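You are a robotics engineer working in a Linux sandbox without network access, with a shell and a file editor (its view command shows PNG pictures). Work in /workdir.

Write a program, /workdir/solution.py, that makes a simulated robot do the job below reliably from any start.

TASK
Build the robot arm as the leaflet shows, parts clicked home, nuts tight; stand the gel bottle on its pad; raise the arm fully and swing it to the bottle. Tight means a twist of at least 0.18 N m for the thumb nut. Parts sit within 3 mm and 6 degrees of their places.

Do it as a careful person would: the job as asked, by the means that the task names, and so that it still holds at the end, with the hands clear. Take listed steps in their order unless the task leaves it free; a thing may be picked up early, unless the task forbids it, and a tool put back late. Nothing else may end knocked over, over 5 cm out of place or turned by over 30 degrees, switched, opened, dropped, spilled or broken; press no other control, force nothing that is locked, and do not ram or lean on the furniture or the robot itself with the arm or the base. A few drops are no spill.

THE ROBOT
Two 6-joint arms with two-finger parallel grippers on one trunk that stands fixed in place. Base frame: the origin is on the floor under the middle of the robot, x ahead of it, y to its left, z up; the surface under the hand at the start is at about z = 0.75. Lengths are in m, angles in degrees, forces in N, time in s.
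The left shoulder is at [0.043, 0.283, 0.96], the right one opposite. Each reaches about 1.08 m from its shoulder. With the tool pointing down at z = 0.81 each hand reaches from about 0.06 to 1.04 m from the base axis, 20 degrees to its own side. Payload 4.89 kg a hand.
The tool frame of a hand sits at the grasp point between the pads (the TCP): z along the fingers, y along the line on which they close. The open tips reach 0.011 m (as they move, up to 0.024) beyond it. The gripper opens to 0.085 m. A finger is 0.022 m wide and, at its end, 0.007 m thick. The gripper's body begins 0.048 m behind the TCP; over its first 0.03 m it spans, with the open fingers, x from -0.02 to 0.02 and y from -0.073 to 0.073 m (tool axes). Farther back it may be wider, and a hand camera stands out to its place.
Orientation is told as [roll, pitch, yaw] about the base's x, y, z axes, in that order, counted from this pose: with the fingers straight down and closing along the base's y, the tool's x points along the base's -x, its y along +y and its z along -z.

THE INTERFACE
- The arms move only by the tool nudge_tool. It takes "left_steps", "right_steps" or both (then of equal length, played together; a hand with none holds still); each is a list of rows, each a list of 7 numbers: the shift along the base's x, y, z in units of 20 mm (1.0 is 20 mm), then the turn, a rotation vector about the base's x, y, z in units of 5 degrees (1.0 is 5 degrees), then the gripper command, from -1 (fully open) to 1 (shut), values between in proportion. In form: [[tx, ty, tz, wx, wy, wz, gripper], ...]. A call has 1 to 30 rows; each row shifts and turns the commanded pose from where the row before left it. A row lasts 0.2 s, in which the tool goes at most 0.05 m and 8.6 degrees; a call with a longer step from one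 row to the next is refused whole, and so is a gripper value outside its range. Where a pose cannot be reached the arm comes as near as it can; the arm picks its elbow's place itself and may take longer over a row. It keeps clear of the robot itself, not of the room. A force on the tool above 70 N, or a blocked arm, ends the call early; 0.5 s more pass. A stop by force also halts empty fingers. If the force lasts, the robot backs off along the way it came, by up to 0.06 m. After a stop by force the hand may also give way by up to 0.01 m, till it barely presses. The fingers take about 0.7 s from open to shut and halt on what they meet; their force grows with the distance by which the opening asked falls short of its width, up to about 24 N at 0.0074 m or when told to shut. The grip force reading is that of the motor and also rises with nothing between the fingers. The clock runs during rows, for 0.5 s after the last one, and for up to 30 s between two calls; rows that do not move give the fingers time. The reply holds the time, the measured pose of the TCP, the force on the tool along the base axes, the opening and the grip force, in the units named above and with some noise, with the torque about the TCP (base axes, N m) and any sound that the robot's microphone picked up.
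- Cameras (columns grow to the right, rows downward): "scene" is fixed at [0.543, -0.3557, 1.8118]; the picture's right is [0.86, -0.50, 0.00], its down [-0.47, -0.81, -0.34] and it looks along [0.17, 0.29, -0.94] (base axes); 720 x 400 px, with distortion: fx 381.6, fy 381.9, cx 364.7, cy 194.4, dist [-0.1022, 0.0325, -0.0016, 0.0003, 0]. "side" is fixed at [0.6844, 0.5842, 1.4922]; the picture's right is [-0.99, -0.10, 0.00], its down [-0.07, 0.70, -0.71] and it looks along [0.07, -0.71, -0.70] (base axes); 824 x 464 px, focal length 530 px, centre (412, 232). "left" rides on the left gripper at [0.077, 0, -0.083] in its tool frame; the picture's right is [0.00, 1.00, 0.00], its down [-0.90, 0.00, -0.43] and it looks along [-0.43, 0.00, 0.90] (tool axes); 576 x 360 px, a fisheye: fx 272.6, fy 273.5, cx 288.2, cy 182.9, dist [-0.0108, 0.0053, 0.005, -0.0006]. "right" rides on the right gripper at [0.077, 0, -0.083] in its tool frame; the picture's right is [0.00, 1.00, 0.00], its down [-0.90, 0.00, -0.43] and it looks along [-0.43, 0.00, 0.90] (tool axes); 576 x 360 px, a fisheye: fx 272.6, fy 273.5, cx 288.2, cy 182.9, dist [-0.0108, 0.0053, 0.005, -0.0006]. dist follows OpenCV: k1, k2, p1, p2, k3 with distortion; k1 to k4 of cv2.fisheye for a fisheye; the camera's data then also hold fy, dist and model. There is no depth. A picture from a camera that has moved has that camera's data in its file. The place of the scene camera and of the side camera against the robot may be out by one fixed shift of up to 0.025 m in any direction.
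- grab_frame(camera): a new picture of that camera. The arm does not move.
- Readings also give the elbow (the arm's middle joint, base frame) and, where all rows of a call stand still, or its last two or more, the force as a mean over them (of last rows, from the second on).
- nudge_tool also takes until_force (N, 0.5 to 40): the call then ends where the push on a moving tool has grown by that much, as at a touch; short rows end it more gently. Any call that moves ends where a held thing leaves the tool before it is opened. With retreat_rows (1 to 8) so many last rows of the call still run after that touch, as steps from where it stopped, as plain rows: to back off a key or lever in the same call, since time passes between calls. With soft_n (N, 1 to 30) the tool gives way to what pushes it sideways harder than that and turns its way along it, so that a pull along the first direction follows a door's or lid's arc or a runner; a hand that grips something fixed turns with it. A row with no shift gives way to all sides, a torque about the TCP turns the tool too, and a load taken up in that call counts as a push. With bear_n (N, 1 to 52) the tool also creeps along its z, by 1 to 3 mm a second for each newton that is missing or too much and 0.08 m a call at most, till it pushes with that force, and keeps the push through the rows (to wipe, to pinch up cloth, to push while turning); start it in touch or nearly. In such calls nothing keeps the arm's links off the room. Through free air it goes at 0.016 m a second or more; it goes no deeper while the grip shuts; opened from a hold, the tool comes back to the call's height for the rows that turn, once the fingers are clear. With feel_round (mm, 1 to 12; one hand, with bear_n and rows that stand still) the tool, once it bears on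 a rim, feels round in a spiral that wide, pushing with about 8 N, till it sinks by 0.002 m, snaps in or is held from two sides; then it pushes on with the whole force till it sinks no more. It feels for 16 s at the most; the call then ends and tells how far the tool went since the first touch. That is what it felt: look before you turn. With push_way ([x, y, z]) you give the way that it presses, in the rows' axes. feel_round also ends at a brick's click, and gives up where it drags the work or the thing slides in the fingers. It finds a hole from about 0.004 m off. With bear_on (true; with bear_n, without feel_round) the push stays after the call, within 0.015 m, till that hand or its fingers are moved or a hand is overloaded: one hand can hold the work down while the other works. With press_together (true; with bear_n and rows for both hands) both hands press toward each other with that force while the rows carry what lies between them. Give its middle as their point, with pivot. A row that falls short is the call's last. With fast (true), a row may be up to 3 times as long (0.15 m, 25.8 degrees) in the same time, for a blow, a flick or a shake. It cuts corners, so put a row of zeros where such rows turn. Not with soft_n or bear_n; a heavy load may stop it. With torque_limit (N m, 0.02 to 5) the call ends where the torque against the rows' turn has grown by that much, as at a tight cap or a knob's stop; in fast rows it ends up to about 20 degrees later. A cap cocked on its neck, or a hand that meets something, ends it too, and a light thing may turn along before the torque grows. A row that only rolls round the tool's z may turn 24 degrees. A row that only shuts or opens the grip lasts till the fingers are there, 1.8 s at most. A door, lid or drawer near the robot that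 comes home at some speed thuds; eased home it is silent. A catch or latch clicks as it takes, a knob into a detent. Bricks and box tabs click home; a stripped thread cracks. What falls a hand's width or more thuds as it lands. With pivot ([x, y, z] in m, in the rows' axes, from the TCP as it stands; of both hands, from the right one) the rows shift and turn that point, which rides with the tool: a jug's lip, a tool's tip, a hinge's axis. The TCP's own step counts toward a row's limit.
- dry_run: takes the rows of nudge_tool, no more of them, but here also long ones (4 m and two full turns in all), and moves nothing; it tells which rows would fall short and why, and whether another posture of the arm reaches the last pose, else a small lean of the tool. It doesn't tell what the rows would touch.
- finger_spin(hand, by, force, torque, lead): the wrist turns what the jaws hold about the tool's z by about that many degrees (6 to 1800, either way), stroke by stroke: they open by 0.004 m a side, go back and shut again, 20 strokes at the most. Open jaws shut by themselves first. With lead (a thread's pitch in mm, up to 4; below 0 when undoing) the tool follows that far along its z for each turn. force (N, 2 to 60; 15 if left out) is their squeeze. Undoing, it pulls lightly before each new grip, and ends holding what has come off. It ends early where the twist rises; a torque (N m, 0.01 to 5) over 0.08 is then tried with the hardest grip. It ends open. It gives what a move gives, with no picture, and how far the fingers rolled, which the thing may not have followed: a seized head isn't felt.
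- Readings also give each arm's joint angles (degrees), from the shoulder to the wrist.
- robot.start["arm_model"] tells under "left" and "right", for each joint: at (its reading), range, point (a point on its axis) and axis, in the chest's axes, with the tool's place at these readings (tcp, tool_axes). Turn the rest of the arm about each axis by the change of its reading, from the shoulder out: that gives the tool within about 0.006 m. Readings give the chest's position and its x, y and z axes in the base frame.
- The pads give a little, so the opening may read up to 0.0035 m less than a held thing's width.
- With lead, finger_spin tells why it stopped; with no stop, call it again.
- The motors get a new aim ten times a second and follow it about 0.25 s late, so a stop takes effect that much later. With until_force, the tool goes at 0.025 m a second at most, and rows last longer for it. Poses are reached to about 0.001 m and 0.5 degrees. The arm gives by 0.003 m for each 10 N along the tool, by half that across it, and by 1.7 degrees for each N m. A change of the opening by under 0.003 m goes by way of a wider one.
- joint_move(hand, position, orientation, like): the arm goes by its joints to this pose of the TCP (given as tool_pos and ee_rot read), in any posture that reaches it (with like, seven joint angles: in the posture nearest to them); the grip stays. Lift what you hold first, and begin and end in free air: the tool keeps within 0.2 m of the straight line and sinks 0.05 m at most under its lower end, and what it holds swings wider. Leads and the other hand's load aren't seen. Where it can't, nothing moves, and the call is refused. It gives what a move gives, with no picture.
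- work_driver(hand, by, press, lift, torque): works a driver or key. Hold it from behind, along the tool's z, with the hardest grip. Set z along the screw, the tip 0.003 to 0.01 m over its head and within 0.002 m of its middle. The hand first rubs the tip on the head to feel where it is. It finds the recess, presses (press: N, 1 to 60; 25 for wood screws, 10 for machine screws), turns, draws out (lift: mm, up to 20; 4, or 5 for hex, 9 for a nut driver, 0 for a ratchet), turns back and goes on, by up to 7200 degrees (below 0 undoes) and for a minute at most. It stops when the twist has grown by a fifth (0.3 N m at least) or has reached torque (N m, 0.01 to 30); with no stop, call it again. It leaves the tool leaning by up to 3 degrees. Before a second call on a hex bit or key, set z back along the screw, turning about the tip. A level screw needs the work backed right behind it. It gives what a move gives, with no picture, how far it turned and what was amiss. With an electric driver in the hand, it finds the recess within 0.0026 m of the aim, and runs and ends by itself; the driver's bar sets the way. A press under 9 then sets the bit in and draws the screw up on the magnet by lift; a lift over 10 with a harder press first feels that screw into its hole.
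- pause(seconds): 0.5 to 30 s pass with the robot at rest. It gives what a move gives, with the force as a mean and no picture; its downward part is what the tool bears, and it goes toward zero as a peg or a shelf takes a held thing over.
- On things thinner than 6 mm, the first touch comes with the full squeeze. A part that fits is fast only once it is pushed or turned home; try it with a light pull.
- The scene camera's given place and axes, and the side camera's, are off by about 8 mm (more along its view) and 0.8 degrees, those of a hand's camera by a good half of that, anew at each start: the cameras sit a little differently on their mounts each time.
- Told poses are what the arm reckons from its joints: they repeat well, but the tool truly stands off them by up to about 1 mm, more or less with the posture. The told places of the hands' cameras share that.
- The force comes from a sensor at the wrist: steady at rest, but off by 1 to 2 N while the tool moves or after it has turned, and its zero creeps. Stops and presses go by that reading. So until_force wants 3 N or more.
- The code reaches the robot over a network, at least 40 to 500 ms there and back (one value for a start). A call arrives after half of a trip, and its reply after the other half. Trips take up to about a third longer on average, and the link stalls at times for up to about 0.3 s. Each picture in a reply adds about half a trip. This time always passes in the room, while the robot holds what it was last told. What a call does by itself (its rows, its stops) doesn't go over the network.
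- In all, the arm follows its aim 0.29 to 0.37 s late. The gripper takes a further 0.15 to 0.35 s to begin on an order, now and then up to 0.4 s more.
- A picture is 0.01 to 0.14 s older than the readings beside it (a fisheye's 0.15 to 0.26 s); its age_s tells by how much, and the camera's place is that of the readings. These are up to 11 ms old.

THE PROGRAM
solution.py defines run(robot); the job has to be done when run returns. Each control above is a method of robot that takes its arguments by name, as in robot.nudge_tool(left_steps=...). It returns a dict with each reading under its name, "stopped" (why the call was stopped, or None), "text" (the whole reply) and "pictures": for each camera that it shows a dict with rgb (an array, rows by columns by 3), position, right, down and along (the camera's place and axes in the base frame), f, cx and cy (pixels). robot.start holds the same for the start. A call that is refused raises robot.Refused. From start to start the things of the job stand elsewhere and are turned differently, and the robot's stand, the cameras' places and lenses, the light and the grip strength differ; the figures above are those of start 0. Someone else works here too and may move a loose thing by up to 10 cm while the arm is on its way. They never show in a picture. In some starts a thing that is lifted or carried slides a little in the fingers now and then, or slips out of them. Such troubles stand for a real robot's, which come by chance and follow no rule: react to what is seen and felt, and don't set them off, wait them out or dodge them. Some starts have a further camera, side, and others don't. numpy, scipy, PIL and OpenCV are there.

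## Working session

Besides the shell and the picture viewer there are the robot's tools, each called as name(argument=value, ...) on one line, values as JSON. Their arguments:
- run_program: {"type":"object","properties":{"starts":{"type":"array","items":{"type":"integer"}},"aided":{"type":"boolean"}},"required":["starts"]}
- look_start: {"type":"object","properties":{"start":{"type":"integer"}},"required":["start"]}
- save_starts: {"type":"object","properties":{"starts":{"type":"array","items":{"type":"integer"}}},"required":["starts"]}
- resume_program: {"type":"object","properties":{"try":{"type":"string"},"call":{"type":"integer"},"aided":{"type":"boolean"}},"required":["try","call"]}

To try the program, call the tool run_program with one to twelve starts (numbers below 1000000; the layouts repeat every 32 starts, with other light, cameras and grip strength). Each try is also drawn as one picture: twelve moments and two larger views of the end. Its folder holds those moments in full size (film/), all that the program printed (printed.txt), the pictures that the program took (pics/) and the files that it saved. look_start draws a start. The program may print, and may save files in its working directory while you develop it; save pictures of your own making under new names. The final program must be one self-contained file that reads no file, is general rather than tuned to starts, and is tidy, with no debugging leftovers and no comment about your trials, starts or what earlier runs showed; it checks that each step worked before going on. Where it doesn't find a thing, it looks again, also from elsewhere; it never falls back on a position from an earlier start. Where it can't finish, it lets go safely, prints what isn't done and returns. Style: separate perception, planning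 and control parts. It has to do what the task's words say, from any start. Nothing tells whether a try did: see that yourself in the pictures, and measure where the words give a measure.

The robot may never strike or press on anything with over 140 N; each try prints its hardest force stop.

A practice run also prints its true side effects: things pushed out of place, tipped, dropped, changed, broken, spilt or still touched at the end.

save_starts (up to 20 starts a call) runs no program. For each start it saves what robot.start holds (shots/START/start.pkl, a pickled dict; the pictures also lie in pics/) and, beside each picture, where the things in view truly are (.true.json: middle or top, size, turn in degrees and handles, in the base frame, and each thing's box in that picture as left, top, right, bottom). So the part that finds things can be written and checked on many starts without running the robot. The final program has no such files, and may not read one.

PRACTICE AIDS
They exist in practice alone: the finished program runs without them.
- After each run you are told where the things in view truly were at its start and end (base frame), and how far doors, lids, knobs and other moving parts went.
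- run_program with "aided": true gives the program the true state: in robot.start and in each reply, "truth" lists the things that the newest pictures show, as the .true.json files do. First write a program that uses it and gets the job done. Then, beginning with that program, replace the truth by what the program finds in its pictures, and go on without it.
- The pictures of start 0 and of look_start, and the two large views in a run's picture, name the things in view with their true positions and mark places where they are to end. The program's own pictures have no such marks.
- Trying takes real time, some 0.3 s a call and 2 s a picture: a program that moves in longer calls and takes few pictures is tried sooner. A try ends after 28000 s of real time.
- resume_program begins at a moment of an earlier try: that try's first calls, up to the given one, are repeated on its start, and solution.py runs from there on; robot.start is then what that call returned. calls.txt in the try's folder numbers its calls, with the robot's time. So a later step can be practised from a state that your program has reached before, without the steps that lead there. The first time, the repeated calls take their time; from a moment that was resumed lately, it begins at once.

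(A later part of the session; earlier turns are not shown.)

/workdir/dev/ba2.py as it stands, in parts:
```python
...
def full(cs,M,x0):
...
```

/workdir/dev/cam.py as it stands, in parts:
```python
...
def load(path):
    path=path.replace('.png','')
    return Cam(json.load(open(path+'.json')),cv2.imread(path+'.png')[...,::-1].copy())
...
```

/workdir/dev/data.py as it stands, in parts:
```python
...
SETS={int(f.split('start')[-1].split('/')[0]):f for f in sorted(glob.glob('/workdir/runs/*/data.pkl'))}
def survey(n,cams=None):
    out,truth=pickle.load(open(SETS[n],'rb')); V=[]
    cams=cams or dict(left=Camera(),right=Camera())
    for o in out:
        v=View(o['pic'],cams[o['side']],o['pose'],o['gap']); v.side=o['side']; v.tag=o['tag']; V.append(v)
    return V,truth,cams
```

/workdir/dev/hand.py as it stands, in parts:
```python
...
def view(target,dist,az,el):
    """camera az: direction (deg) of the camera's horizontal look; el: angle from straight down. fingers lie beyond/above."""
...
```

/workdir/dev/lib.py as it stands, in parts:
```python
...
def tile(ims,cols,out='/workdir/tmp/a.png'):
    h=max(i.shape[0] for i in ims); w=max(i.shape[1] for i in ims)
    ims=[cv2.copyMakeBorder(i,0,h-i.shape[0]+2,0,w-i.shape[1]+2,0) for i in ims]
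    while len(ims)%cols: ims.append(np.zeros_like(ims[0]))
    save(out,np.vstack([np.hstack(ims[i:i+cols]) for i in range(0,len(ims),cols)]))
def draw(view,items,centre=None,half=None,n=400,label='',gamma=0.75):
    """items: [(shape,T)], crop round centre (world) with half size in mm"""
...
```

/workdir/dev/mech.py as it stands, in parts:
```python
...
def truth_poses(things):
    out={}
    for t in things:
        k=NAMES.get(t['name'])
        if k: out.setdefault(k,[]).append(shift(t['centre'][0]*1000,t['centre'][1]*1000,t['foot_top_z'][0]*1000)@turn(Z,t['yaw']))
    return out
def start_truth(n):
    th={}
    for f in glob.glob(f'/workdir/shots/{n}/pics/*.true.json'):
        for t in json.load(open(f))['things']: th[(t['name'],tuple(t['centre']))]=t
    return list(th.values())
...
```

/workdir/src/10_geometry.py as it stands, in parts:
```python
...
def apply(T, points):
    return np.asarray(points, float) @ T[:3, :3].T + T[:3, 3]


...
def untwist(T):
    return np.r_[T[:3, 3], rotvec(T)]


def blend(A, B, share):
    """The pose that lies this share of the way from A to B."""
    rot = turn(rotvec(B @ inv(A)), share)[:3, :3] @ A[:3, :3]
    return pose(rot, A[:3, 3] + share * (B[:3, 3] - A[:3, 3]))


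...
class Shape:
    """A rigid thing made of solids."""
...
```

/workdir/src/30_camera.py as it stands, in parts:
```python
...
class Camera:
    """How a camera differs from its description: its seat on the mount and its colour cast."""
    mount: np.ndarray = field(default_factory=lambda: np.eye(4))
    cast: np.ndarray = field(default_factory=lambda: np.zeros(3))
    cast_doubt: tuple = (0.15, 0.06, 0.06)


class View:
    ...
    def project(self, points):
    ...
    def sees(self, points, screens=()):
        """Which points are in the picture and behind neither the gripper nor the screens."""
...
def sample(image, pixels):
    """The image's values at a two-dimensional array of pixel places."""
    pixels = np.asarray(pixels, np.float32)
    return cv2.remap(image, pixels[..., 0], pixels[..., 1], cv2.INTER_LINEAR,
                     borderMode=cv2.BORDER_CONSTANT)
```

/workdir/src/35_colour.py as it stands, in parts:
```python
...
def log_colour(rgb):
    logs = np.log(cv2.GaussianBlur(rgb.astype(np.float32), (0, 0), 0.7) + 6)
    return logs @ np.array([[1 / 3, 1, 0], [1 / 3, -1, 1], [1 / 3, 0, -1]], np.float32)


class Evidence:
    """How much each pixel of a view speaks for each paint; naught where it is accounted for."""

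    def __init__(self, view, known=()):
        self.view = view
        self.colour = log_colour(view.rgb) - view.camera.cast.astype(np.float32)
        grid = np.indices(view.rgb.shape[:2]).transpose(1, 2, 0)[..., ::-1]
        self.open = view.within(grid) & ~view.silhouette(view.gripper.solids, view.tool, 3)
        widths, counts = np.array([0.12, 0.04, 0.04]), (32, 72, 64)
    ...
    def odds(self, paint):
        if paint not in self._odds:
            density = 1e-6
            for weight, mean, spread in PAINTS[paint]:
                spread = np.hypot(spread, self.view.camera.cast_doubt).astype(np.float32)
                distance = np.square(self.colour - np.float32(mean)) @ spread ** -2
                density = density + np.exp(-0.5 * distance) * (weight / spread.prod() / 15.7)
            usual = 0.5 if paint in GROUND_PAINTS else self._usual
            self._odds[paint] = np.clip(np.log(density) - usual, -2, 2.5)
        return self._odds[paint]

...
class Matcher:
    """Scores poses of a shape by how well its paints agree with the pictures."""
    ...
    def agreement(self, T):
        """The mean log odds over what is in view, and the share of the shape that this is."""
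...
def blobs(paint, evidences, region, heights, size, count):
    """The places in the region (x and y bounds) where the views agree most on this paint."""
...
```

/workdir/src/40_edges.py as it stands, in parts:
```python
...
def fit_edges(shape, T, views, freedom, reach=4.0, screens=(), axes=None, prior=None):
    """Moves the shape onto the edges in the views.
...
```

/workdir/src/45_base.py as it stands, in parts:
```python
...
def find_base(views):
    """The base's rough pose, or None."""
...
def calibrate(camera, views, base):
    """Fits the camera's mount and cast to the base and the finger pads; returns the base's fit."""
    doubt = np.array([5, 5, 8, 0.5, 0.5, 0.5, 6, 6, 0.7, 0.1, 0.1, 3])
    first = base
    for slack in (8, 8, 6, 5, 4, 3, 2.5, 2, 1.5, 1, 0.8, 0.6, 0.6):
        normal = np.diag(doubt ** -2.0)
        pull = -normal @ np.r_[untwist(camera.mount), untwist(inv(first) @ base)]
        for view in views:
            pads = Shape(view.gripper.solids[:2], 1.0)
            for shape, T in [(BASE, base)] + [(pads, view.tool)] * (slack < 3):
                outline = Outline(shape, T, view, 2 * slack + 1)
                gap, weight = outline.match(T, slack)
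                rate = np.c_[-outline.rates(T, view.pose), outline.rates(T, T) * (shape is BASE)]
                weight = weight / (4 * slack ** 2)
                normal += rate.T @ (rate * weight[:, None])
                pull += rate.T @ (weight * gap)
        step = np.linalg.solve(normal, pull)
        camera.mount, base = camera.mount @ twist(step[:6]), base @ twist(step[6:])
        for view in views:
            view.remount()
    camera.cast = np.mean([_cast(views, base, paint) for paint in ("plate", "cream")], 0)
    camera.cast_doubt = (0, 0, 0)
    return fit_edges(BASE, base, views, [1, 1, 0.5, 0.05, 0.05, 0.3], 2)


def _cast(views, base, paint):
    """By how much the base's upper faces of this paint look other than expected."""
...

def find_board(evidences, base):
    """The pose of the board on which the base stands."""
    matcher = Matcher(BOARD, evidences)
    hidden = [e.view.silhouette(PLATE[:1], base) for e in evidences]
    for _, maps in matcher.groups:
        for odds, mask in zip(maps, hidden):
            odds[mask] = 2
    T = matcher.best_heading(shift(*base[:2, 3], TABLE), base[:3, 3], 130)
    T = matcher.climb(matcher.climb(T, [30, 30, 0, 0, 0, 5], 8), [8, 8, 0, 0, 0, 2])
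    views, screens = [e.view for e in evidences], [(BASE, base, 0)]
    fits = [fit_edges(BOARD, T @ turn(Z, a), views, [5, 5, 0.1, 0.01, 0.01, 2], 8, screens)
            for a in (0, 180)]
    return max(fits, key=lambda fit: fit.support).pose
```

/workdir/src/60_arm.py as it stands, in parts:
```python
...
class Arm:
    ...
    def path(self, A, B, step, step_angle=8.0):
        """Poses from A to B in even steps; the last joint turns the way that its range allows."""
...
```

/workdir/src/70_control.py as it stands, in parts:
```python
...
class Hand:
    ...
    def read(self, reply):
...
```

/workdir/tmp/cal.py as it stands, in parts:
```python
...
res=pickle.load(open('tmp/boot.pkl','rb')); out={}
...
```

```bash
cd /workdir; cat src/60_arm.py src/70_control.py; echo ------; cat dev/lib.py dev/mech.py dev/data.py dev/collect.py tmp/cal.py
```

```text
# --------------------------------------------------------------------------------------
# Planning: what an arm reaches
# --------------------------------------------------------------------------------------

DOWN = pose(np.diag([-1.0, 1.0, -1.0]))


class Arm:
    """The geometry of one arm in its elbow-up posture."""

    UPPER, LOWER, WRIST, TOOL, OFFSET = 425.0, 392.0, 100.0, 242.0, 134.0
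    ROLL_LIMIT = 168.0

    def __init__(self, start, side):
        self.side = side
        self.sign = 1 if side == "left" else -1
        chest = np.array(start["chest position"]) * 1000
        self.shoulder = chest + np.array(start["arm_model"][side]["point"][0]) * 1000
        self.rest = shift(430, self.sign * 560, 1120) @ DOWN

    def _wrist(self, at, z):
        """The arm's stretch, its sideways axis, the wrist's axis and its first joint's place."""
        centre = at - self.TOOL * z - self.shoulder
        radius = max(np.hypot(*centre[:2]), self.OFFSET + 1)
        bearing = np.arctan2(centre[1], centre[0]) + self.sign * np.arcsin(self.OFFSET / radius)
        ahead = np.array([np.cos(bearing), np.sin(bearing), 0])
        across = np.array([-ahead[1], ahead[0], 0])
        axis = unit(np.cross(z, across))
        joint = centre - self.WRIST * axis
        return np.hypot(joint @ ahead, joint[2]), across, axis, joint + self.shoulder

    def roll(self, T):
        axis = self._wrist(T[:3, 3], T[:3, 2])[2]
        return np.degrees(np.arctan2(T[:3, 1] @ axis, T[:3, 1] @ np.cross(axis, T[:3, 2])))

    def tool_pose(self, at, z, roll):
        axis = self._wrist(at, z)[2]
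        y = np.cos(np.radians(roll)) * np.cross(axis, z) + np.sin(np.radians(roll)) * axis
        return pose(np.array([np.cross(y, z), y, z]).T, at)

    def slack(self, T):
        """By how many mm the arm could stretch further; negative where it can't take the pose."""
        stretch, across, _, joint = self._wrist(T[:3, 3], T[:3, 2])
        awkward = (abs(self.roll(T)) > self.ROLL_LIMIT or abs(T[:3, 2] @ across) > 0.9
                   or stretch < 260 or joint[2] < TABLE + 130)
        return -1000.0 if awkward else self.UPPER + self.LOWER - 2 - stretch

    def drawn_in(self, T, slack=12.0):
        """The pose, moved toward the shoulder till the arm has that much slack."""
        at, z, roll = T[:3, 3].copy(), T[:3, 2], self.roll(T)
        for _ in range(4):
            excess = self._wrist(at, z)[0] - (self.UPPER + self.LOWER - 2 - slack)
            if excess > 0:
                at[:2] -= unit((at - self.TOOL * z - self.shoulder)[:2]) * excess * 1.05
        return self.tool_pose(at, z, roll)

    def path(self, A, B, step, step_angle=8.0):
        """Poses from A to B in even steps; the last joint turns the way that its range allows."""
        first, last = self.roll(A), self.roll(B)
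        count = int(np.ceil(max(np.linalg.norm(B[:3, 3] - A[:3, 3]) / step, 1)))
        while True:
            poses = [self.tool_pose(A[:3, 3] + s * (B[:3, 3] - A[:3, 3]),
                                    unit(A[:3, 2] + s * (B[:3, 2] - A[:3, 2])),
                                    first + s * (last - first))
                     for s in np.arange(1, count + 1) / count]
            widest = max(np.linalg.norm(rotvec(Q @ inv(P))) for P, Q in zip([A] + poses, poses))
            if widest <= step_angle:
                return poses
            count = int(count * widest / step_angle) + 1

    def look_pose(self, target, distance, bearing, slant):
        """The tool's pose that shows the target a little above the fingers in the picture."""
        aim = turn(Z, bearing) @ turn(Y, -slant)
        eye = np.asarray(target, float) + distance * aim[:3, 2]
        camera = shift(eye) @ aim @ turn(Y, -9) @ pose(np.array([Y, X, -Z]).T)
        return camera @ inv(HAND_CAMERA)


# --------------------------------------------------------------------------------------
# Control
# --------------------------------------------------------------------------------------

class Hand:
    """One hand: its latest readings and the calls that move it."""

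    def __init__(self, robot, side):
        self.robot, self.side = robot, side
        self.arm = Arm(robot.start, side)
        self.mount = np.eye(4)
        self.opening = 85.0
        self.read(robot.start)

    def read(self, reply):
        def value(name):
            return np.array(reply[f"{self.side}_{name}"], float)

        rot = Rotation.from_euler("xyz", value("ee_rot"), degrees=True).as_matrix()
        self.pose = pose(rot, value("tool_pos") * 1000) @ DOWN
        self.gap = float(value("finger_gap")) * 1000
        self.force, self.torque = value("ft_force"), value("wrist_torque")
        self.stopped, self.text = reply["stopped"], reply["text"]

    def rows(self, poses):
        rows, last = [], self.pose
        for T in poses:
            rows.append([*((T[:3, 3] - last[:3, 3]) / 20), *(rotvec(T @ inv(last)) / 5),
                         1 - 2 * self.opening / 85])
            last = T
        return [[float(v) for v in row] for row in rows]

    def follow(self, poses, rest=0, **options):
        """Goes through the poses, one a row. False if the robot ended the move early."""
        rows = self.rows(poses + [poses[-1] if poses else self.pose] * rest)
        calls = -(-len(rows) // 30)
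        for chunk in np.array_split(np.array(rows), calls):
            self.read(self.robot.nudge_tool(**{f"{self.side}_steps": chunk.tolist()}, **options))
            if self.stopped:
                return False
        return True

    def move(self, *goals, step=40.0, rest=1, **options):
        poses = [self.pose]
        for goal in goals:
            poses += self.arm.path(poses[-1], goal, step)
        return self.follow(poses[1:], rest, **options)

    def look(self):
        picture = self.robot.grab_frame(camera=self.side)["pictures"][self.side]
        view = View(picture, self.mount)
        view.screens = [(gripper_shape(round(self.gap, 1)), self.pose, 1.0)]
        return view
------
import glob,json,pickle,sys
for _f in sorted(glob.glob('/workdir/src/*.py')):
    exec(compile(open(_f).read(),_f,'exec'),globals())
def loadpic(path):
    path=path.replace('.png','')
    d=json.load(open(path+'.json')); d['rgb']=cv2.imread(path+'.png')[...,::-1].copy(); return d
def runpics(run,cam):
    return {int(f.split('/')[-1].split('_')[0]):loadpic(f) for f in sorted(glob.glob(f'/workdir/runs/{run}_*/pics/*_{cam}.png')) if '/000_' not in f}
def save(p,rgb): cv2.imwrite(p,np.ascontiguousarray(rgb[...,::-1]))
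def tile(ims,cols,out='/workdir/tmp/a.png'):
    h=max(i.shape[0] for i in ims); w=max(i.shape[1] for i in ims)
    ims=[cv2.copyMakeBorder(i,0,h-i.shape[0]+2,0,w-i.shape[1]+2,0) for i in ims]
    while len(ims)%cols: ims.append(np.zeros_like(ims[0]))
    save(out,np.vstack([np.hstack(ims[i:i+cols]) for i in range(0,len(ims),cols)]))
def draw(view,items,centre=None,half=None,n=400,label='',gamma=0.75):
    """items: [(shape,T)], crop round centre (world) with half size in mm"""
    if centre is None: c=np.array(view.rgb.shape[1::-1])/2; hp=c.copy(); s=n/(2*hp[0])
    else:
        centre=np.array(centre,float); c=view.project(centre); hp=np.ones(2)*half*view.focal[0]/np.linalg.norm(centre-view.eye); s=n/(2*hp[0])
    o=c-hp
    im=cv2.warpAffine(view.rgb,np.array([[s,0,-o[0]*s],[0,s,-o[1]*s]]),(int(2*hp[0]*s),int(2*hp[1]*s)),flags=cv2.INTER_CUBIC)
    im=((im/255.)**gamma*255).astype(np.uint8)
    for k,(sh,T) in enumerate(items):
        ol=Outline(sh,T,view,2,[(a,b,-0.15) for j,(a,b) in enumerate(items) if j!=k])
        if not len(ol.points): continue
        g,w=ol.match(T,1.2)
        for p,q in zip((ol.pixels-o)*s,w/(ol.trust+1e-9)):
            cv2.circle(im,(int(p[0]*8),int(p[1]*8)),7,(0,255,0) if q>0.4 else (255,0,255),-1,cv2.LINE_AA,3)
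    cv2.putText(im,str(label),(3,12),0,0.45,(255,255,0))
    return im
def measure(build,P,free,T,views,tfree=(5,5,5,3,3,3),cal=True,percam=0.3,slacks=(3,2,1.5,1,.8,.7,.6,.6),screens=(),show=True):
    """joint fit of shape parameters, pose, mount and small per-view offsets"""
    P=dict(P); n=len(views); k=len(free); dv=np.zeros((n,6)); T0=T.copy(); P0=dict(P)
    mount=inv(views[0].told)@views[0].pose
    for slack in slacks:
        sh=build(P); E=sh.edges; D=[]
        for f in free:
            Q=dict(P); Q[f]+=1e-4; e=build(Q).edges
            D.append((e[:,:3]-E[:,:3])/1e-4 if e.shape==E.shape else np.zeros((len(E),3)))
        N=np.zeros((k+12+6*n,)*2); g=np.zeros(len(N)); tot=[]
        for i,v in enumerate(views):
            o=Outline(sh,T,v,2*slack+1,screens)
            if not len(o.points): continue
            gap,w=o.match(T,slack); w=w/slack**2; tot.append((gap,w))
            Jp=np.array([o.offset(T,o.points+0.01*d[o.index])/0.01 for d in D]).reshape(k,len(gap)).T
            Jc=-o.rates(T,v.pose); J=np.hstack([Jp,o.rates(T,T),Jc,Jc]); idx=np.r_[0:k+12,k+12+6*i:k+18+6*i]
            N[np.ix_(idx,idx)]+=J.T@(J*w[:,None]); g[idx]+=J.T@(w*gap)
        sd=np.r_[[2]*k,tfree,([5]*3+[1]*3) if cal else [1e-4]*6,np.tile([percam]*3+[percam/4]*3,n)]
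        cur=np.r_[[P[f]-P0[f] for f in free],untwist(inv(T0)@T),np.zeros(6),dv.ravel()]
        N+=np.diag(1/sd**2); d=np.linalg.solve(N,g-cur/sd**2)
        for f,x in zip(free,d): P[f]+=x
        T=T@twist(d[k:k+6]); mount=mount@twist(d[k+6:k+12]); dv+=d[k+12:].reshape(n,6)
        for v,x in zip(views,dv): v.pose=v.told@mount@twist(x)
    gap=np.concatenate([t[0] for t in tot]); w=np.concatenate([t[1] for t in tot])
    if show:
        s=np.sqrt(np.diag(np.linalg.inv(N)))
        print('rms',round(float(np.sqrt((w*gap**2).sum()/w.sum())),2),'pose',np.round(untwist(T),2),'mount',np.round(untwist(mount),2),'dv',np.round(dv.std(0),2))
        print(', '.join(f'{f}={P[f]:.2f}'+('?' if s[j]>0.3 else '') for j,f in enumerate(free)))
    return P,T
np.set_printoptions(suppress=True,linewidth=200,precision=3)
from lib import *
NAMES={'blue cell':'cell','battery cover':'cover','brass counterweight':'weight','orange shoulder motor':'shoulder','cream wrist motor':'wrist','orange gripper block':'block','jaw':'jaw','teal forearm':'forearm','thumb nut':'nut','hand gel bottle':'bottle','arm base':'base'}
def truth_poses(things):
    out={}
    for t in things:
        k=NAMES.get(t['name'])
        if k: out.setdefault(k,[]).append(shift(t['centre'][0]*1000,t['centre'][1]*1000,t['foot_top_z'][0]*1000)@turn(Z,t['yaw']))
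    return out
def start_truth(n):
    th={}
    for f in glob.glob(f'/workdir/shots/{n}/pics/*.true.json'):
        for t in json.load(open(f))['things']: th[(t['name'],tuple(t['centre']))]=t
    return list(th.values())
SEAT=dict(cell=[shift(-117,-65,15.5),shift(-43,-65,15.5)],cover=[shift(-80,-65,12)],weight=[shift(-141.5,37,67.5)],shoulder=[shift(-100,77.5,21.2)],
 forearm=[shift(22.9,37,67.5)],nut=[shift(-44,37,79),shift(8,37,79)],block=[shift(90.4,37,79)],wrist=[shift(48.2,37,79)],jaw=[shift(111.1,14.5,91.7),shift(111.1,59.5,91.7)],bottle=[shift(*PAD)])
# x, closing angle, width, tip height
GRIP=dict(cell=(0,0,18,2),cover=(0,0,32,8),weight=(0,0,30,3),shoulder=(0,90,36,25),forearm=(0,0,28,2),nut=(0,0,25,3),block=(0,90,28,2),wrist=(0,0,22,2),jaw=(-20.7,0,13,2),bottle=(0,0,25,45))
def log(h,tag,ref=None):
    s=' | '.join(l for l in h.text.split('\n') if not l.startswith(('clock','left_','right_','chest','left joints','right joints','stopped in row','truth')))[:400]
    p=untwist(inv(ref)@h.pose) if ref is not None else untwist(h.pose@inv(DOWN))
    print(f'{tag:10s}',np.round(p,1),'F',np.round(h.force,1),'T',np.round(h.torque,2),'gap %.1f'%h.gap,(h.stopped or '')[:60],s)
def grip(h,o,rest=4):
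    h.opening=o; h.follow([],rest)
def up(T,z): T=T.copy(); T[2,3]=z; return T
def choose(H,kind,P,S):
    x,a,w,t=GRIP[kind]; best=None
    for h in H:
        for f in (0,180):
            for sym in ((0,180) if kind in('cover','weight','shoulder','wrist','block','bottle') else (0,)):
                G=shift(x,0,t+tip_reach(w))@turn(Z,a+f)@DOWN
                Pp=P@turn(Z,sym)
                A,B=Pp@G,S@G
                sc=min(h.arm.slack(up(A,920)),h.arm.slack(up(B,920)),60)-0.2*abs(h.arm.roll(B))-0.1*abs(h.arm.roll(A))+0.05*h.arm.sign*A[1,3]
                if best is None or sc>best[0]: best=(sc,h,G,A,B)
    return best[1:]
def fetch(H,kind,P,S):
    h,G,A,B=choose(H,kind,P,S); w=GRIP[kind][2]
    for o in H:
        if o is not h and np.linalg.norm(o.pose[:3,3]-o.arm.rest[:3,3])>20: o.move(up(o.pose,960),o.arm.rest)
    h.opening=w+16; zs=960 if kind=='bottle' else 930
    h.move(up(h.pose,max(zs,h.pose[2,3])),up(A,zs),shift(0,0,40)@A); h.move(A,step=15,until_force=10)
    grip(h,0)
    h.move(up(A,zs),up(B,zs),shift(0,0,35)@B); log(h,kind,B)
    return h,B
def press(h,B,top=28):
    h.move(shift(0,0,-2)@B,step=4,until_force=4); log(h,' touch',B)
    if 'snap' in h.text: return True
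    for n in (8,11,14,17,22,28):
        if n>top: break
        h.follow([],4,bear_n=n)
        if 'snap' in h.text: break
    log(h,f' bear{n}',B); return 'snap' in h.text
def hands(robot,n):
    if 'arm_model' not in robot.start: robot.start['arm_model']=pickle.load(open(f'/workdir/shots/{n}/start.pkl','rb'))['arm_model']
    return [Hand(robot,'left'),Hand(robot,'right')]
from mech import *
SETS={int(f.split('start')[-1].split('/')[0]):f for f in sorted(glob.glob('/workdir/runs/*/data.pkl'))}
def survey(n,cams=None):
    out,truth=pickle.load(open(SETS[n],'rb')); V=[]
    cams=cams or dict(left=Camera(),right=Camera())
    for o in out:
        v=View(o['pic'],cams[o['side']],o['pose'],o['gap']); v.side=o['side']; v.tag=o['tag']; V.append(v)
    return V,truth,cams
import sys; sys.path.insert(0,'/workdir/dev')
from lib import *
def run(robot):
    t0=time.time()
    L,R=Hand(robot,'left'),Hand(robot,'right'); out=[]; truth={}
    def shot(h,tag):
        o=robot.grab_frame(camera=h.side)
        for t in o['truth']: truth[(t['name'],round(t['centre'][0],2),round(t['centre'][1],2))]=t
        p=dict(o['pictures'][h.side]); out.append(dict(side=h.side,tag=tag,pose=h.pose,gap=h.gap,pic=p))
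    for x,yl,yr in ((550,50,-480),(550,280,-200),(740,280,-200),(880,280,-250),(860,80,-480),(720,50,-480)):
        a=L.arm.path(L.pose,L.arm.drawn_in(shift(x,yl,1000)@DOWN),40); b=R.arm.path(R.pose,R.arm.drawn_in(shift(x,yr,1000)@DOWN),40)
        n=max(len(a),len(b))+1; a+=[a[-1]]*(n-len(a)); b+=[b[-1]]*(n-len(b))
        o=robot.nudge_tool(left_steps=L.rows(a),right_steps=R.rows(b)); L.read(o); R.read(o)
        if o['stopped']: print(o['stopped'])
        shot(L,'survey'); shot(R,'survey')
    b=[t for t in truth.values() if t['name']=='arm base'][0]
    c=np.array(b['centre'])*1000
    R.move(R.arm.rest)
    for h in (L,R):
        for bearing,slant in ((80,25),(0,40),(-85,35)):
            T=h.arm.drawn_in(h.arm.look_pose(c+[0,40*h.arm.sign,0],240,bearing,slant))
            h.move(T); shot(h,'cal')
        h.move(h.arm.rest)
    pickle.dump((out,list(truth.values())),open('data.pkl','wb'))
    print(t0%10000,time.time()-t0)
import sys; sys.path.insert(0,'/workdir/dev')
from data import *
res=pickle.load(open('tmp/boot.pkl','rb')); out={}
for n in sorted(SETS):
    V,tr,cams=survey(n); base=truth_poses(tr)['base'][0]; t=time.time()
    T=find_base(V[:12]); t1=time.time()-t
    if T is None: print(n,'none'); continue
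    s=f'{n} {np.round(untwist(inv(base)@T)[[0,1,5]],1)} {Matcher(BASE,[Evidence(v) for v in V[:12]]).agreement(T)[0]:.2f}'; B={}
    for sd in cams:
        f=calibrate(cams[sd],[v for v in V if v.side==sd],T); B[sd]=f.pose
        s+=f' | {np.round(untwist(inv(base)@f.pose)[[0,1,2,5]],1)} {f.support:.2f} dm {np.round(untwist(inv(res[n][sd])@cams[sd].mount)[:3],1)}'
    t=time.time(); bd=find_board([Evidence(v,[(BASE,f.pose)]) for v in V[:12]],f.pose)
    print(s,'board',np.round(untwist(bd)[[0,1,5]],1),f'{time.time()-t:.1f}')
    out[n]=({k:(c.mount,c.cast) for k,c in cams.items()},B,bd)
pickle.dump(out,open('tmp/cal.pkl','wb'))
```

View /workdir/start0/pics/000_side.png

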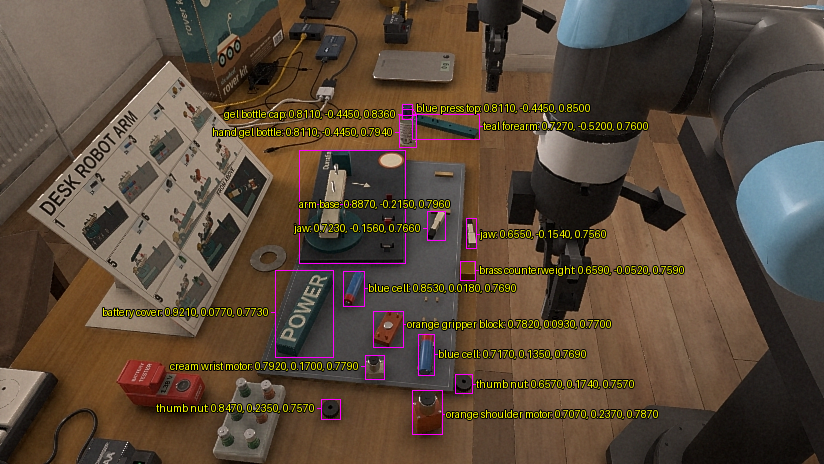

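```bash
cd /workdir; export OMP_NUM_THREADS=1; cat > tmp/t.py <<'E'
import sys; sys.path.insert(0,'/workdir/dev')
from data import *
for n in (4,0,13):
    V,tr,cams=survey(n); base=truth_poses(tr)['base'][0]
    ev=[Evidence(v) for v in V[:12]]
    m=Matcher(BASE,ev); print(n,'truth agreement',m.agreement(base), [ (round(float(Matcher(Shape([s for s in BASE.solids if s.paint==p],3,12),ev).agreement(base)[0]),2),p) for p in ('plate','teal','cream','orange')])
    print([np.round(b) for b in blobs("teal", ev, WORKSPACE, [TABLE + 35], 15, 6)], apply(base,PIVOT))
    for sd in cams: print(sd,_cast([v for v in V[:12] if v.side==sd],base,'plate') if False else '')
    if n==4: tile([draw(v,[(BASE,base)],n=480) for v in V[:12]],3)
E
python tmp/t.py
```

```text
4 truth agreement (np.float64(-0.10892984142279653), np.float64(0.8071976616895126)) [(-0.42, 'plate'), (0.1, 'teal'), (-0.5, 'cream'), (-1.91, 'orange')]
[array([1064.,  -68.,  785.]), array([ 776., -128.,  785.]), array([876.,  40., 785.]), array([1064., -220.,  785.])] [ 807. -140.  820.]
left 
right 
0 truth agreement (np.float64(0.9229965884086588), np.float64(0.7512406187769036)) [(0.53, 'plate'), (0.26, 'teal'), (0.86, 'cream'), (-1.48, 'orange')]
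[array([ 880., -112.,  785.]), array([ 936., -296.,  785.])] [ 913.344 -111.68   820.   ]
left 
right 
13 truth agreement (np.float64(1.1624766631711632), np.float64(0.7732914649645158)) [(0.86, 'plate'), (0.43, 'teal'), (0.95, 'cream'), (-1.55, 'orange')]
[array([ 716., -372.,  785.]), array([ 612., -360.,  785.]), array([ 588., -428.,  785.]), array([ 768., -216.,  785.])] [ 748.089 -392.745  820.   ]
left 
right 
```

View /workdir/tmp/a.png

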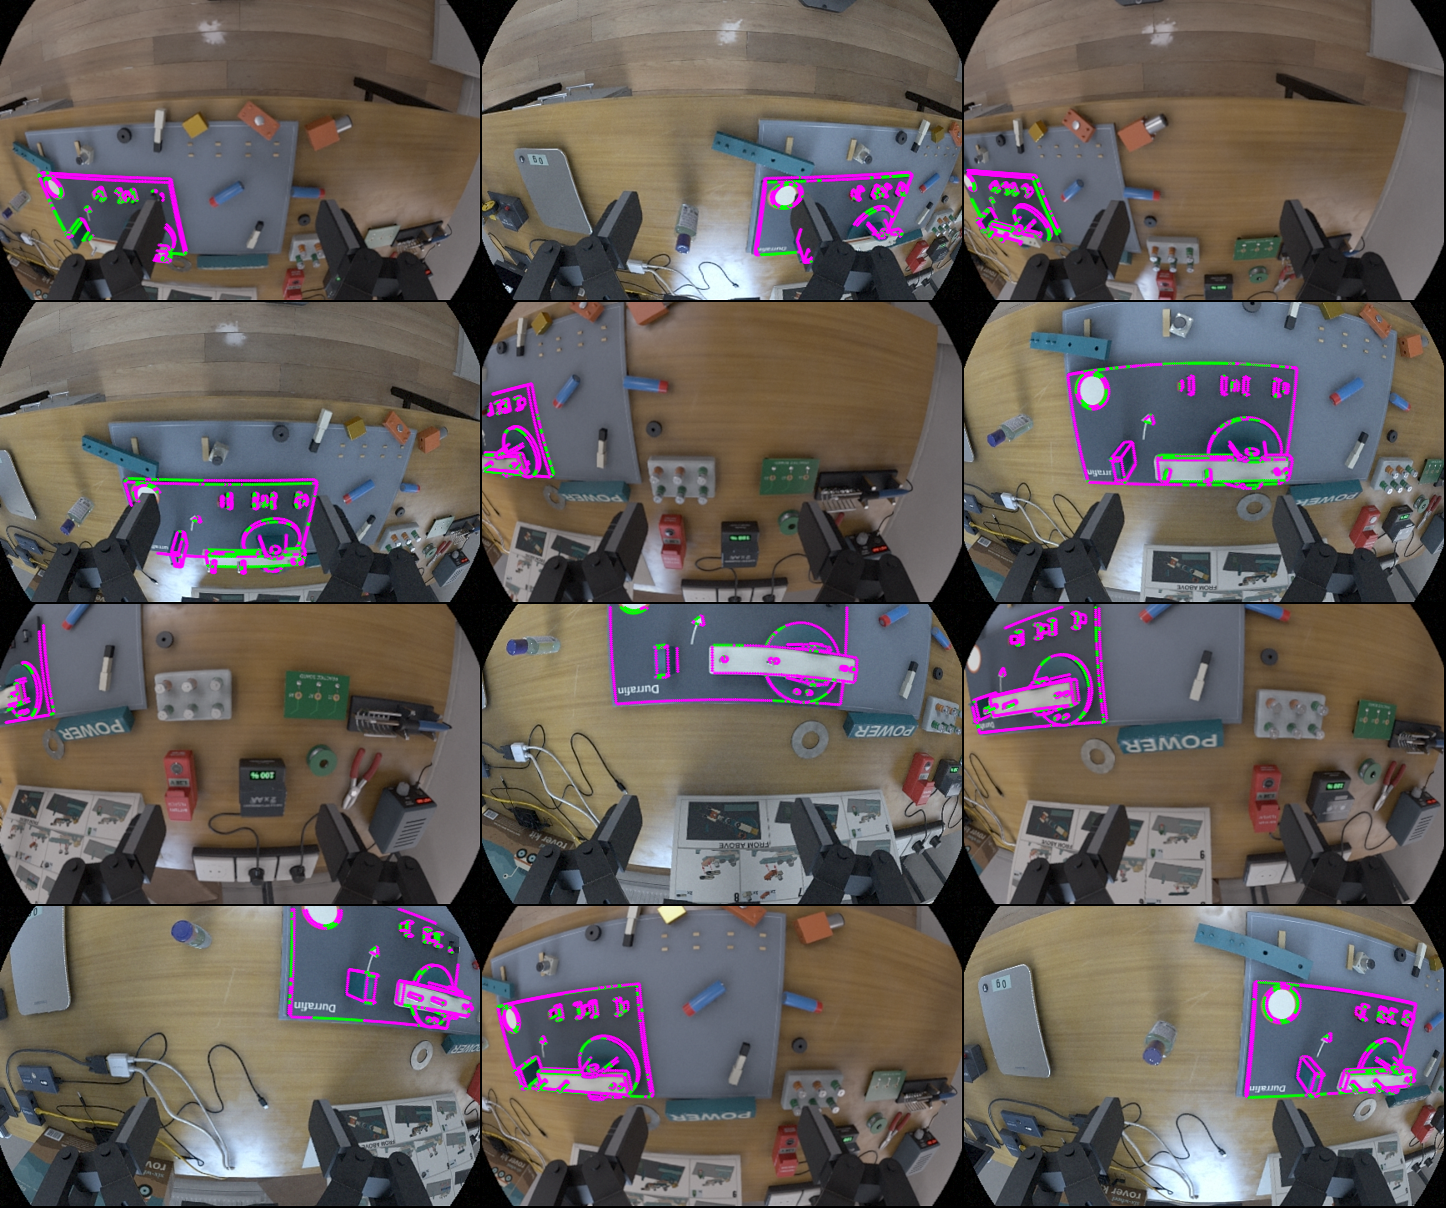

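```bash
cd /workdir; export OMP_NUM_THREADS=1; cat > tmp/t.py <<'E'
import sys; sys.path.insert(0,'/workdir/dev')
from data import *
cal=pickle.load(open('tmp/cal.pkl','rb'))
def rough(views):
    pts=np.dstack([*np.meshgrid(np.arange(620,950,6.),np.arange(-450,200,6.)),]); pts=np.dstack([pts,np.full(pts.shape[:2],762.)]).reshape(-1,3)
    C=np.vstack([sample(log_colour(v.rgb),v.project(pts)[None])[0][v.sees(pts)] for v in views])[:,1:]
    g=np.array([-0.055,-0.09]); c=g.copy()
    for w in (0.12,0.1,0.08,0.06,0.05,0.04,0.04):
        k=np.exp(-0.5*np.sum((C-c)**2,1)/w**2); c=k@C/k.sum()
    return c-g
for n in sorted(SETS):
    V,tr,cams=survey(n)
    print(n,*[f'{sd} {rough([v for v in V[:12] if v.side==sd])} {cal[n][0][sd][1] if n in cal else 0}' for sd in cams])
E
python tmp/t.py
```

```text
0 left [0.057 0.081] [-0.128  0.049  0.083] right [0.013 0.058] [-0.175  0.003  0.057]
2 left [-0.023 -0.013] [ 0.11  -0.03  -0.008] right [ 0.002 -0.004] [-0.025 -0.     0.005]
4 left [-0.024 -0.061] 0 right [-0.138 -0.117] 0
5 left [0.067 0.025] [-0.034  0.055  0.026] right [0.021 0.012] [0.069 0.014 0.017]
6 left [0.029 0.064] [0.112 0.017 0.062] right [0.015 0.06 ] [-0.078  0.007  0.062]
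7 left [-0.044 -0.048] [-0.01  -0.049 -0.043] right [-0.087 -0.075] [-0.143 -0.086 -0.066]
8 left [-0.003 -0.041] [-0.003 -0.008 -0.038] right [-0.007 -0.059] [ 0.02  -0.007 -0.051]
10 left [ 0.045 -0.012] [ 0.063  0.034 -0.01 ] right [ 0.03  -0.002] [ 0.046  0.018 -0.002]
13 left [0.031 0.039] [-0.12   0.025  0.044] right [-0.022  0.006] [-0.025 -0.027  0.009]
14 left [-0.013 -0.059] [-0.088 -0.023 -0.056] right [-0.051 -0.041] [-0.22  -0.058 -0.039]
19 left [0.025 0.04 ] [0.045 0.028 0.051] right [0.013 0.014] [0.044 0.014 0.025]
21 left [-0.017 -0.057] [ 0.058 -0.025 -0.053] right [ 0.017 -0.03 ] [ 0.068  0.009 -0.025]
27 left [0.026 0.017] [-0.056  0.015  0.011] right [0.033 0.015] [-0.022  0.028  0.017]
28 left [0.025 0.044] [ 0.317 -0.001  0.023] right [0.03  0.043] [0.263 0.003 0.022]
```

```bash
cd /workdir; export OMP_NUM_THREADS=1; python - <<'E'
import re
p='src/30_camera.py'; s=open(p).read()
s=s.replace("    cast_doubt: tuple = (0.15, 0.06, 0.06)\n","")
open(p,'w').write(s)
p='src/35_colour.py'; s=open(p).read()
s=s.replace("""                spread = np.hypot(spread, self.view.camera.cast_doubt).astype(np.float32)
""","""                spread = np.float32(spread)
""")
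s=s.replace('''class Evidence:''','''def balance(camera, views):
    """Takes the camera's colour cast from the greys of the board and the base plate."""
    grid = np.mgrid[600:960:6, -460:220:6].reshape(2, -1).T
    points = np.c_[grid, np.full(len(grid), TABLE + PLATE_TOP)]
    colours = np.vstack([sample(log_colour(v.rgb), v.project(points)[None])[0][v.sees(points)]
                         for v in views])
    grey = seen = (np.array(PAINTS["mat"][0][1]) + PAINTS["plate"][0][1]) / 2
    for width in (0.12, 0.1, 0.08, 0.06, 0.05, 0.04, 0.04):
        weights = np.exp(-0.5 * np.sum((colours - seen)[:, 1:] ** 2, 1) / width ** 2)
        seen = weights @ colours / weights.sum()
    camera.cast = seen - grey


class Evidence:''')
open(p,'w').write(s)
p='src/45_base.py'; s=open(p).read()
s=s.replace('''    camera.cast = np.mean([_cast(views, base, paint) for paint in ("plate", "cream")], 0)
    camera.cast_doubt = (0, 0, 0)
''','')
s=re.sub(r'def _cast.*?\n\n\ndef find_board','def find_board',s,flags=re.S)
s=s.replace("Fits the camera's mount and cast to","Fits the camera's mount to")
s=s.replace('''    return max(fits, key=lambda fit: fit.support).pose''','''    T = max(fits, key=lambda fit: fit.support).pose
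    return fit_edges(BOARD, T, views, [5, 5, 0.1, 0.01, 0.01, 2], 6, screens).pose''')
open(p,'w').write(s)
p='tmp/cal.py'; s=open(p).read()
s=s.replace("    T=find_base(V[:12])","    for sd in cams: balance(cams[sd],[v for v in V[:12] if v.side==sd])\n    T=find_base(V[:12])")
s=s.replace("""dm {np.round(untwist(inv(res[n][sd])@cams[sd].mount)[:3],1)}'""","""{np.round(cams[sd].cast,2)}'""")
open(p,'w').write(s)
E
time python tmp/cal.py; python - <<'E'
import sys; sys.path.insert(0,'/workdir/dev')
from mech import *
t=start_truth(0)
print(sorted({x['name'] for x in t}))
print([x for x in t if 'leaf' in x['name']][:1])
E
```

```text
0 [-0.1 -1.2 -0.1] 1.26 | [-0.6  0.2  0.4 -0. ] 0.60 [-0.05  0.06  0.08] | [-0.5  1.1  0.5 -0.1] 0.62 [-0.11  0.01  0.06] board [822.7 -89.1 -90. ] 1.4
2 [1.6 2.5 0.8] 1.36 | [ 0.1  0.1 -0.8  0.2] 0.61 [-0.02 -0.02 -0.01] | [ 1.3 -0.6  0.8  0.2] 0.61 [-0.16  0.    0.  ] board [664.  -97.7 -90.7] 1.2
4 [ 1.6  0.6 -0.5] 1.38 | [ 0.4 -1.1  0.6 -0.1] 0.57 [-0.11 -0.02 -0.06] | [ 0.3  0.4  1.2 -0.1] 0.64 [ 0.   -0.14 -0.11] board [ 722.3 -140.   -89.9] 1.3
5 [ 2.9 -2.5 -0.4] 1.34 | [0.7 0.1 0.5 0. ] 0.55 [-0.11  0.07  0.03] | [ 1.1 -0.4  1.  -0.1] 0.63 [-0.    0.02  0.02] board [672.  -90.4 -90.1] 0.9
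6 [ 2.1 -3.1 -1. ] 1.30 | [ 0.6 -0.3  0.4 -0.1] 0.56 [0.12 0.03 0.07] | [-0.  -0.7  0.7 -0.1] 0.60 [-0.12  0.02  0.06] board [ 721.6 -140.3  -90. ] 1.1
7 [ 1.3 -1.1 -1.4] 1.35 | [ 0.4 -0.6  0.4 -0.2] 0.57 [-0.08 -0.04 -0.05] | [ 0.1 -0.4  0.7 -0.3] 0.60 [-0.23 -0.09 -0.07] board [ 724.  -102.1  -90.2] 1.1
8 [-9.8 -4.  -0.9] 1.31 | [-1.4 -0.2 -0.6 -0.5] 0.58 [-0.13 -0.   -0.04] | [-0.6 -0.4  1.2 -0.4] 0.58 [-0.12 -0.01 -0.06] board [ 619.4 -104.4  -89.4] 1.2
10 [1.9 0.6 0.3] 1.24 | [ 1.  -0.6 -0.6 -0.1] 0.59 [ 0.16  0.04 -0.01] | [-0.3 -0.8  1.5 -0.2] 0.61 [0.13 0.03 0.  ] board [822.6 -39.4 -89.9] 1.1
13 [3.2 2.1 1. ] 1.28 | [-0.7  1.  -0.   0.4] 0.53 [-0.09  0.03  0.04] | [ 0.1 -0.3  0.6  0.3] 0.64 [-0.01 -0.02  0.01] board [ 722.5 -189.8  -89.9] 1.2
14 [ 4.2 -5.8  0.1] 1.47 | [-0.9  0.3 -0.1  0. ] 0.61 [-0.05 -0.01 -0.06] | [-0.2 -1.   1.1 -0. ] 0.52 [-0.18 -0.05 -0.04] board [821.5 -89.2 -90.1] 1.3
19 [-2.2  0.5  0. ] 1.35 | [ 0.6  0.4 -0.2 -0.1] 0.49 [-0.04  0.03  0.04] | [ 0.3 -0.3  0.6 -0.1] 0.66 [-0.05  0.01  0.02] board [622.  -40.5 -90. ] 1.0
21 [ 0.6 -4.5  0.7] 1.44 | [ 0.7 -0.3  1.1  0. ] 0.53 [ 0.07 -0.02 -0.05] | [-0.6 -1.4 -0.9 -0.1] 0.55 [ 0.07  0.02 -0.03] board [821.3 -40.2 -90.2] 1.0
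27 [3.5 1.8 0.2] 1.34 | [0.8 0.8 0.7 0.1] 0.51 [-0.03  0.03  0.02] | [-0.  -0.1  0.4  0. ] 0.63 [-0.08  0.03  0.02] board [721.5   6.7 -90. ] 1.2
28 [-1.5 -4.3 -1.1] 1.33 | [ 0.3  0.3  0.3 -0. ] 0.54 [0.29 0.02 0.05] | [ 0.8 -0.8  0.3 -0.1] 0.68 [0.27 0.03 0.05] board [772.    9.2 -90.1] 0.9
['arm base', 'battery cover', 'blue cell', 'blue press top', 'brass counterweight', 'cream wrist motor', 'gel bottle cap', 'hand gel bottle', 'jaw', 'orange gripper block', 'orange shoulder motor', 'teal forearm', 'thumb nut']
[]
real	2m33.854s
user	2m30.899s
sys	0m2.711s
```

```bash
cd /workdir; export OMP_NUM_THREADS=1
cat >> dev/data.py <<'E'
CAL=pickle.load(open('/workdir/tmp/cal.pkl','rb'))
def calibrated(n):
    c,B,board=CAL[n]
    V,truth,cams=survey(n,{k:Camera(*v) for k,v in c.items()})
    return V,truth,blend(B['left'],B['right'],0.5),board
E
cat > tmp/t.py <<'E'
import sys; sys.path.insert(0,'/workdir/dev')
from data import *
V,tr,base,board=calibrated(4)
for t in tr: print(t)
print(Evidence(V[0]).colour.shape)
t=time.time(); ev=[Evidence(v,[(BASE,base)]) for v in V]; print(time.time()-t)
E
python tmp/t.py | cut -c1-330 | head -20
```

```text
{'name': 'arm base', 'centre': [0.77, -0.24, 0.796], 'size': [0.34, 0.19, 0.072], 'yaw': -90.0, 'tilt': 0, 'foot_top_z': [0.76, 0.832]}
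{'name': 'teal forearm', 'centre': [0.628, -0.41, 0.772], 'size': [0.165, 0.028, 0.02], 'yaw': -105.0, 'tilt': 8, 'foot_top_z': [0.75, 0.794]}
{'name': 'hand gel bottle', 'centre': [0.752, -0.536, 0.794], 'size': [0.038, 0.025, 0.089], 'yaw': 62.0, 'tilt': 0, 'foot_top_z': [0.75, 0.839]}
{'name': 'blue cell', 'centre': [0.701, 0.171, 0.764], 'size': [0.065, 0.018, 0.018], 'yaw': 78.0, 'tilt': 13, 'foot_top_z': [0.749, 0.779]}
{'name': 'blue cell', 'centre': [0.698, 0.027, 0.769], 'size': [0.065, 0.018, 0.018], 'yaw': -54.0, 'tilt': 9, 'foot_top_z': [0.759, 0.779]}
{'name': 'battery cover', 'centre': [0.889, 0.033, 0.769], 'size': [0.155, 0.032, 0.027], 'yaw': -86.0, 'tilt': 27, 'foot_top_z': [0.75, 0.789]}
{'name': 'orange shoulder motor', 'centre': [0.582, 0.192, 0.763], 'size': [0.036, 0.026, 0.075], 'yaw': 25.0, 'tilt': 90, 'foot_top_z': [0.75, 0.776]}
{'name': 'brass counterweight', 'centre': [0.574, -0.014, 0.769], 'size': [0.026, 0.03, 0.018], 'yaw': 30.0, 'tilt': 0, 'foot_top_z': [0.76, 0.778]}
{'name': 'thumb nut', 'centre': [0.771, 0.176, 0.757], 'size': [0.025, 0.025, 0.014], 'yaw': -93.0, 'tilt': 0, 'foot_top_z': [0.75, 0.764]}
{'name': 'thumb nut', 'centre': [0.588, -0.136, 0.767], 'size': [0.025, 0.025, 0.014], 'yaw': 104.0, 'tilt': 0, 'foot_top_z': [0.76, 0.774]}
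{'name': 'cream wrist motor', 'centre': [0.622, -0.229, 0.779], 'size': [0.028, 0.022, 0.038], 'yaw': -25.0, 'tilt': 0, 'foot_top_z': [0.76, 0.798]}
{'name': 'orange gripper block', 'centre': [0.568, 0.078, 0.77], 'size': [0.028, 0.058, 0.021], 'yaw': -39.0, 'tilt': 20, 'foot_top_z': [0.75, 0.79]}
{'name': 'jaw', 'centre': [0.583, -0.074, 0.766], 'size': [0.07, 0.013, 0.013], 'yaw': -13.0, 'tilt': 0, 'foot_top_z': [0.76, 0.773]}
{'name': 'jaw', 'centre': [0.8, 0.08, 0.766], 'size': [0.07, 0.013, 0.013], 'yaw': 164.0, 'tilt': 0, 'foot_top_z': [0.76, 0.773]}
{'name': 'blue press top', 'centre': [0.752, -0.536, 0.85], 'handles': [[0.758, -0.54, 0.852]], 'moves': 'turns', 'axis': [0.48, 0.88, 0.0], 'pivot': [0.752, -0.536, 0.849], 'now': 0.0, 'shut_open': [0.0, 20.0]}
{'name': 'gel bottle cap', 'centre': [0.752, -0.536, 0.836], 'size': [0.023, 0.023, 0.02], 'yaw': 62.0, 'tilt': 0, 'foot_top_z': [0.826, 0.846]}
{'name': 'arm kit board', 'centre': [0.722, -0.14, 0.758], 'size': [0.56, 0.3, 0.017], 'yaw': -90.0, 'tilt': 0, 'foot_top_z': [0.75, 0.767]}
{'name': 'upper arm', 'centre': [0.807, -0.174, 0.82], 'handles': [[0.807, -0.22, 0.82]], 'moves': 'turns', 'axis': [-1.0, 0.0, 0.0], 'pivot': [0.807, -0.14, 0.82], 'now': -0.0, 'shut_open': [0.0, 25.0]}
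{'name': 'arm turntable', 'centre': [0.807, -0.14, 0.784], 'handles': [[0.807, -0.14, 0.826]], 'moves': 'turns', 'axis': [0.0, 0.0, -1.0], 'pivot': [0.807, -0.14, 0.76], 'now': 0.0, 'shut_open': [0.0, 24.0]}
{'name': 'rechargeable battery', 'centre': [0.873, 0.251, 0.778], 'size': [0.014, 0.014, 0.05], 'yaw': -90.0, 'tilt': 0, 'foot_top_z': [0.753, 0.803]}
```

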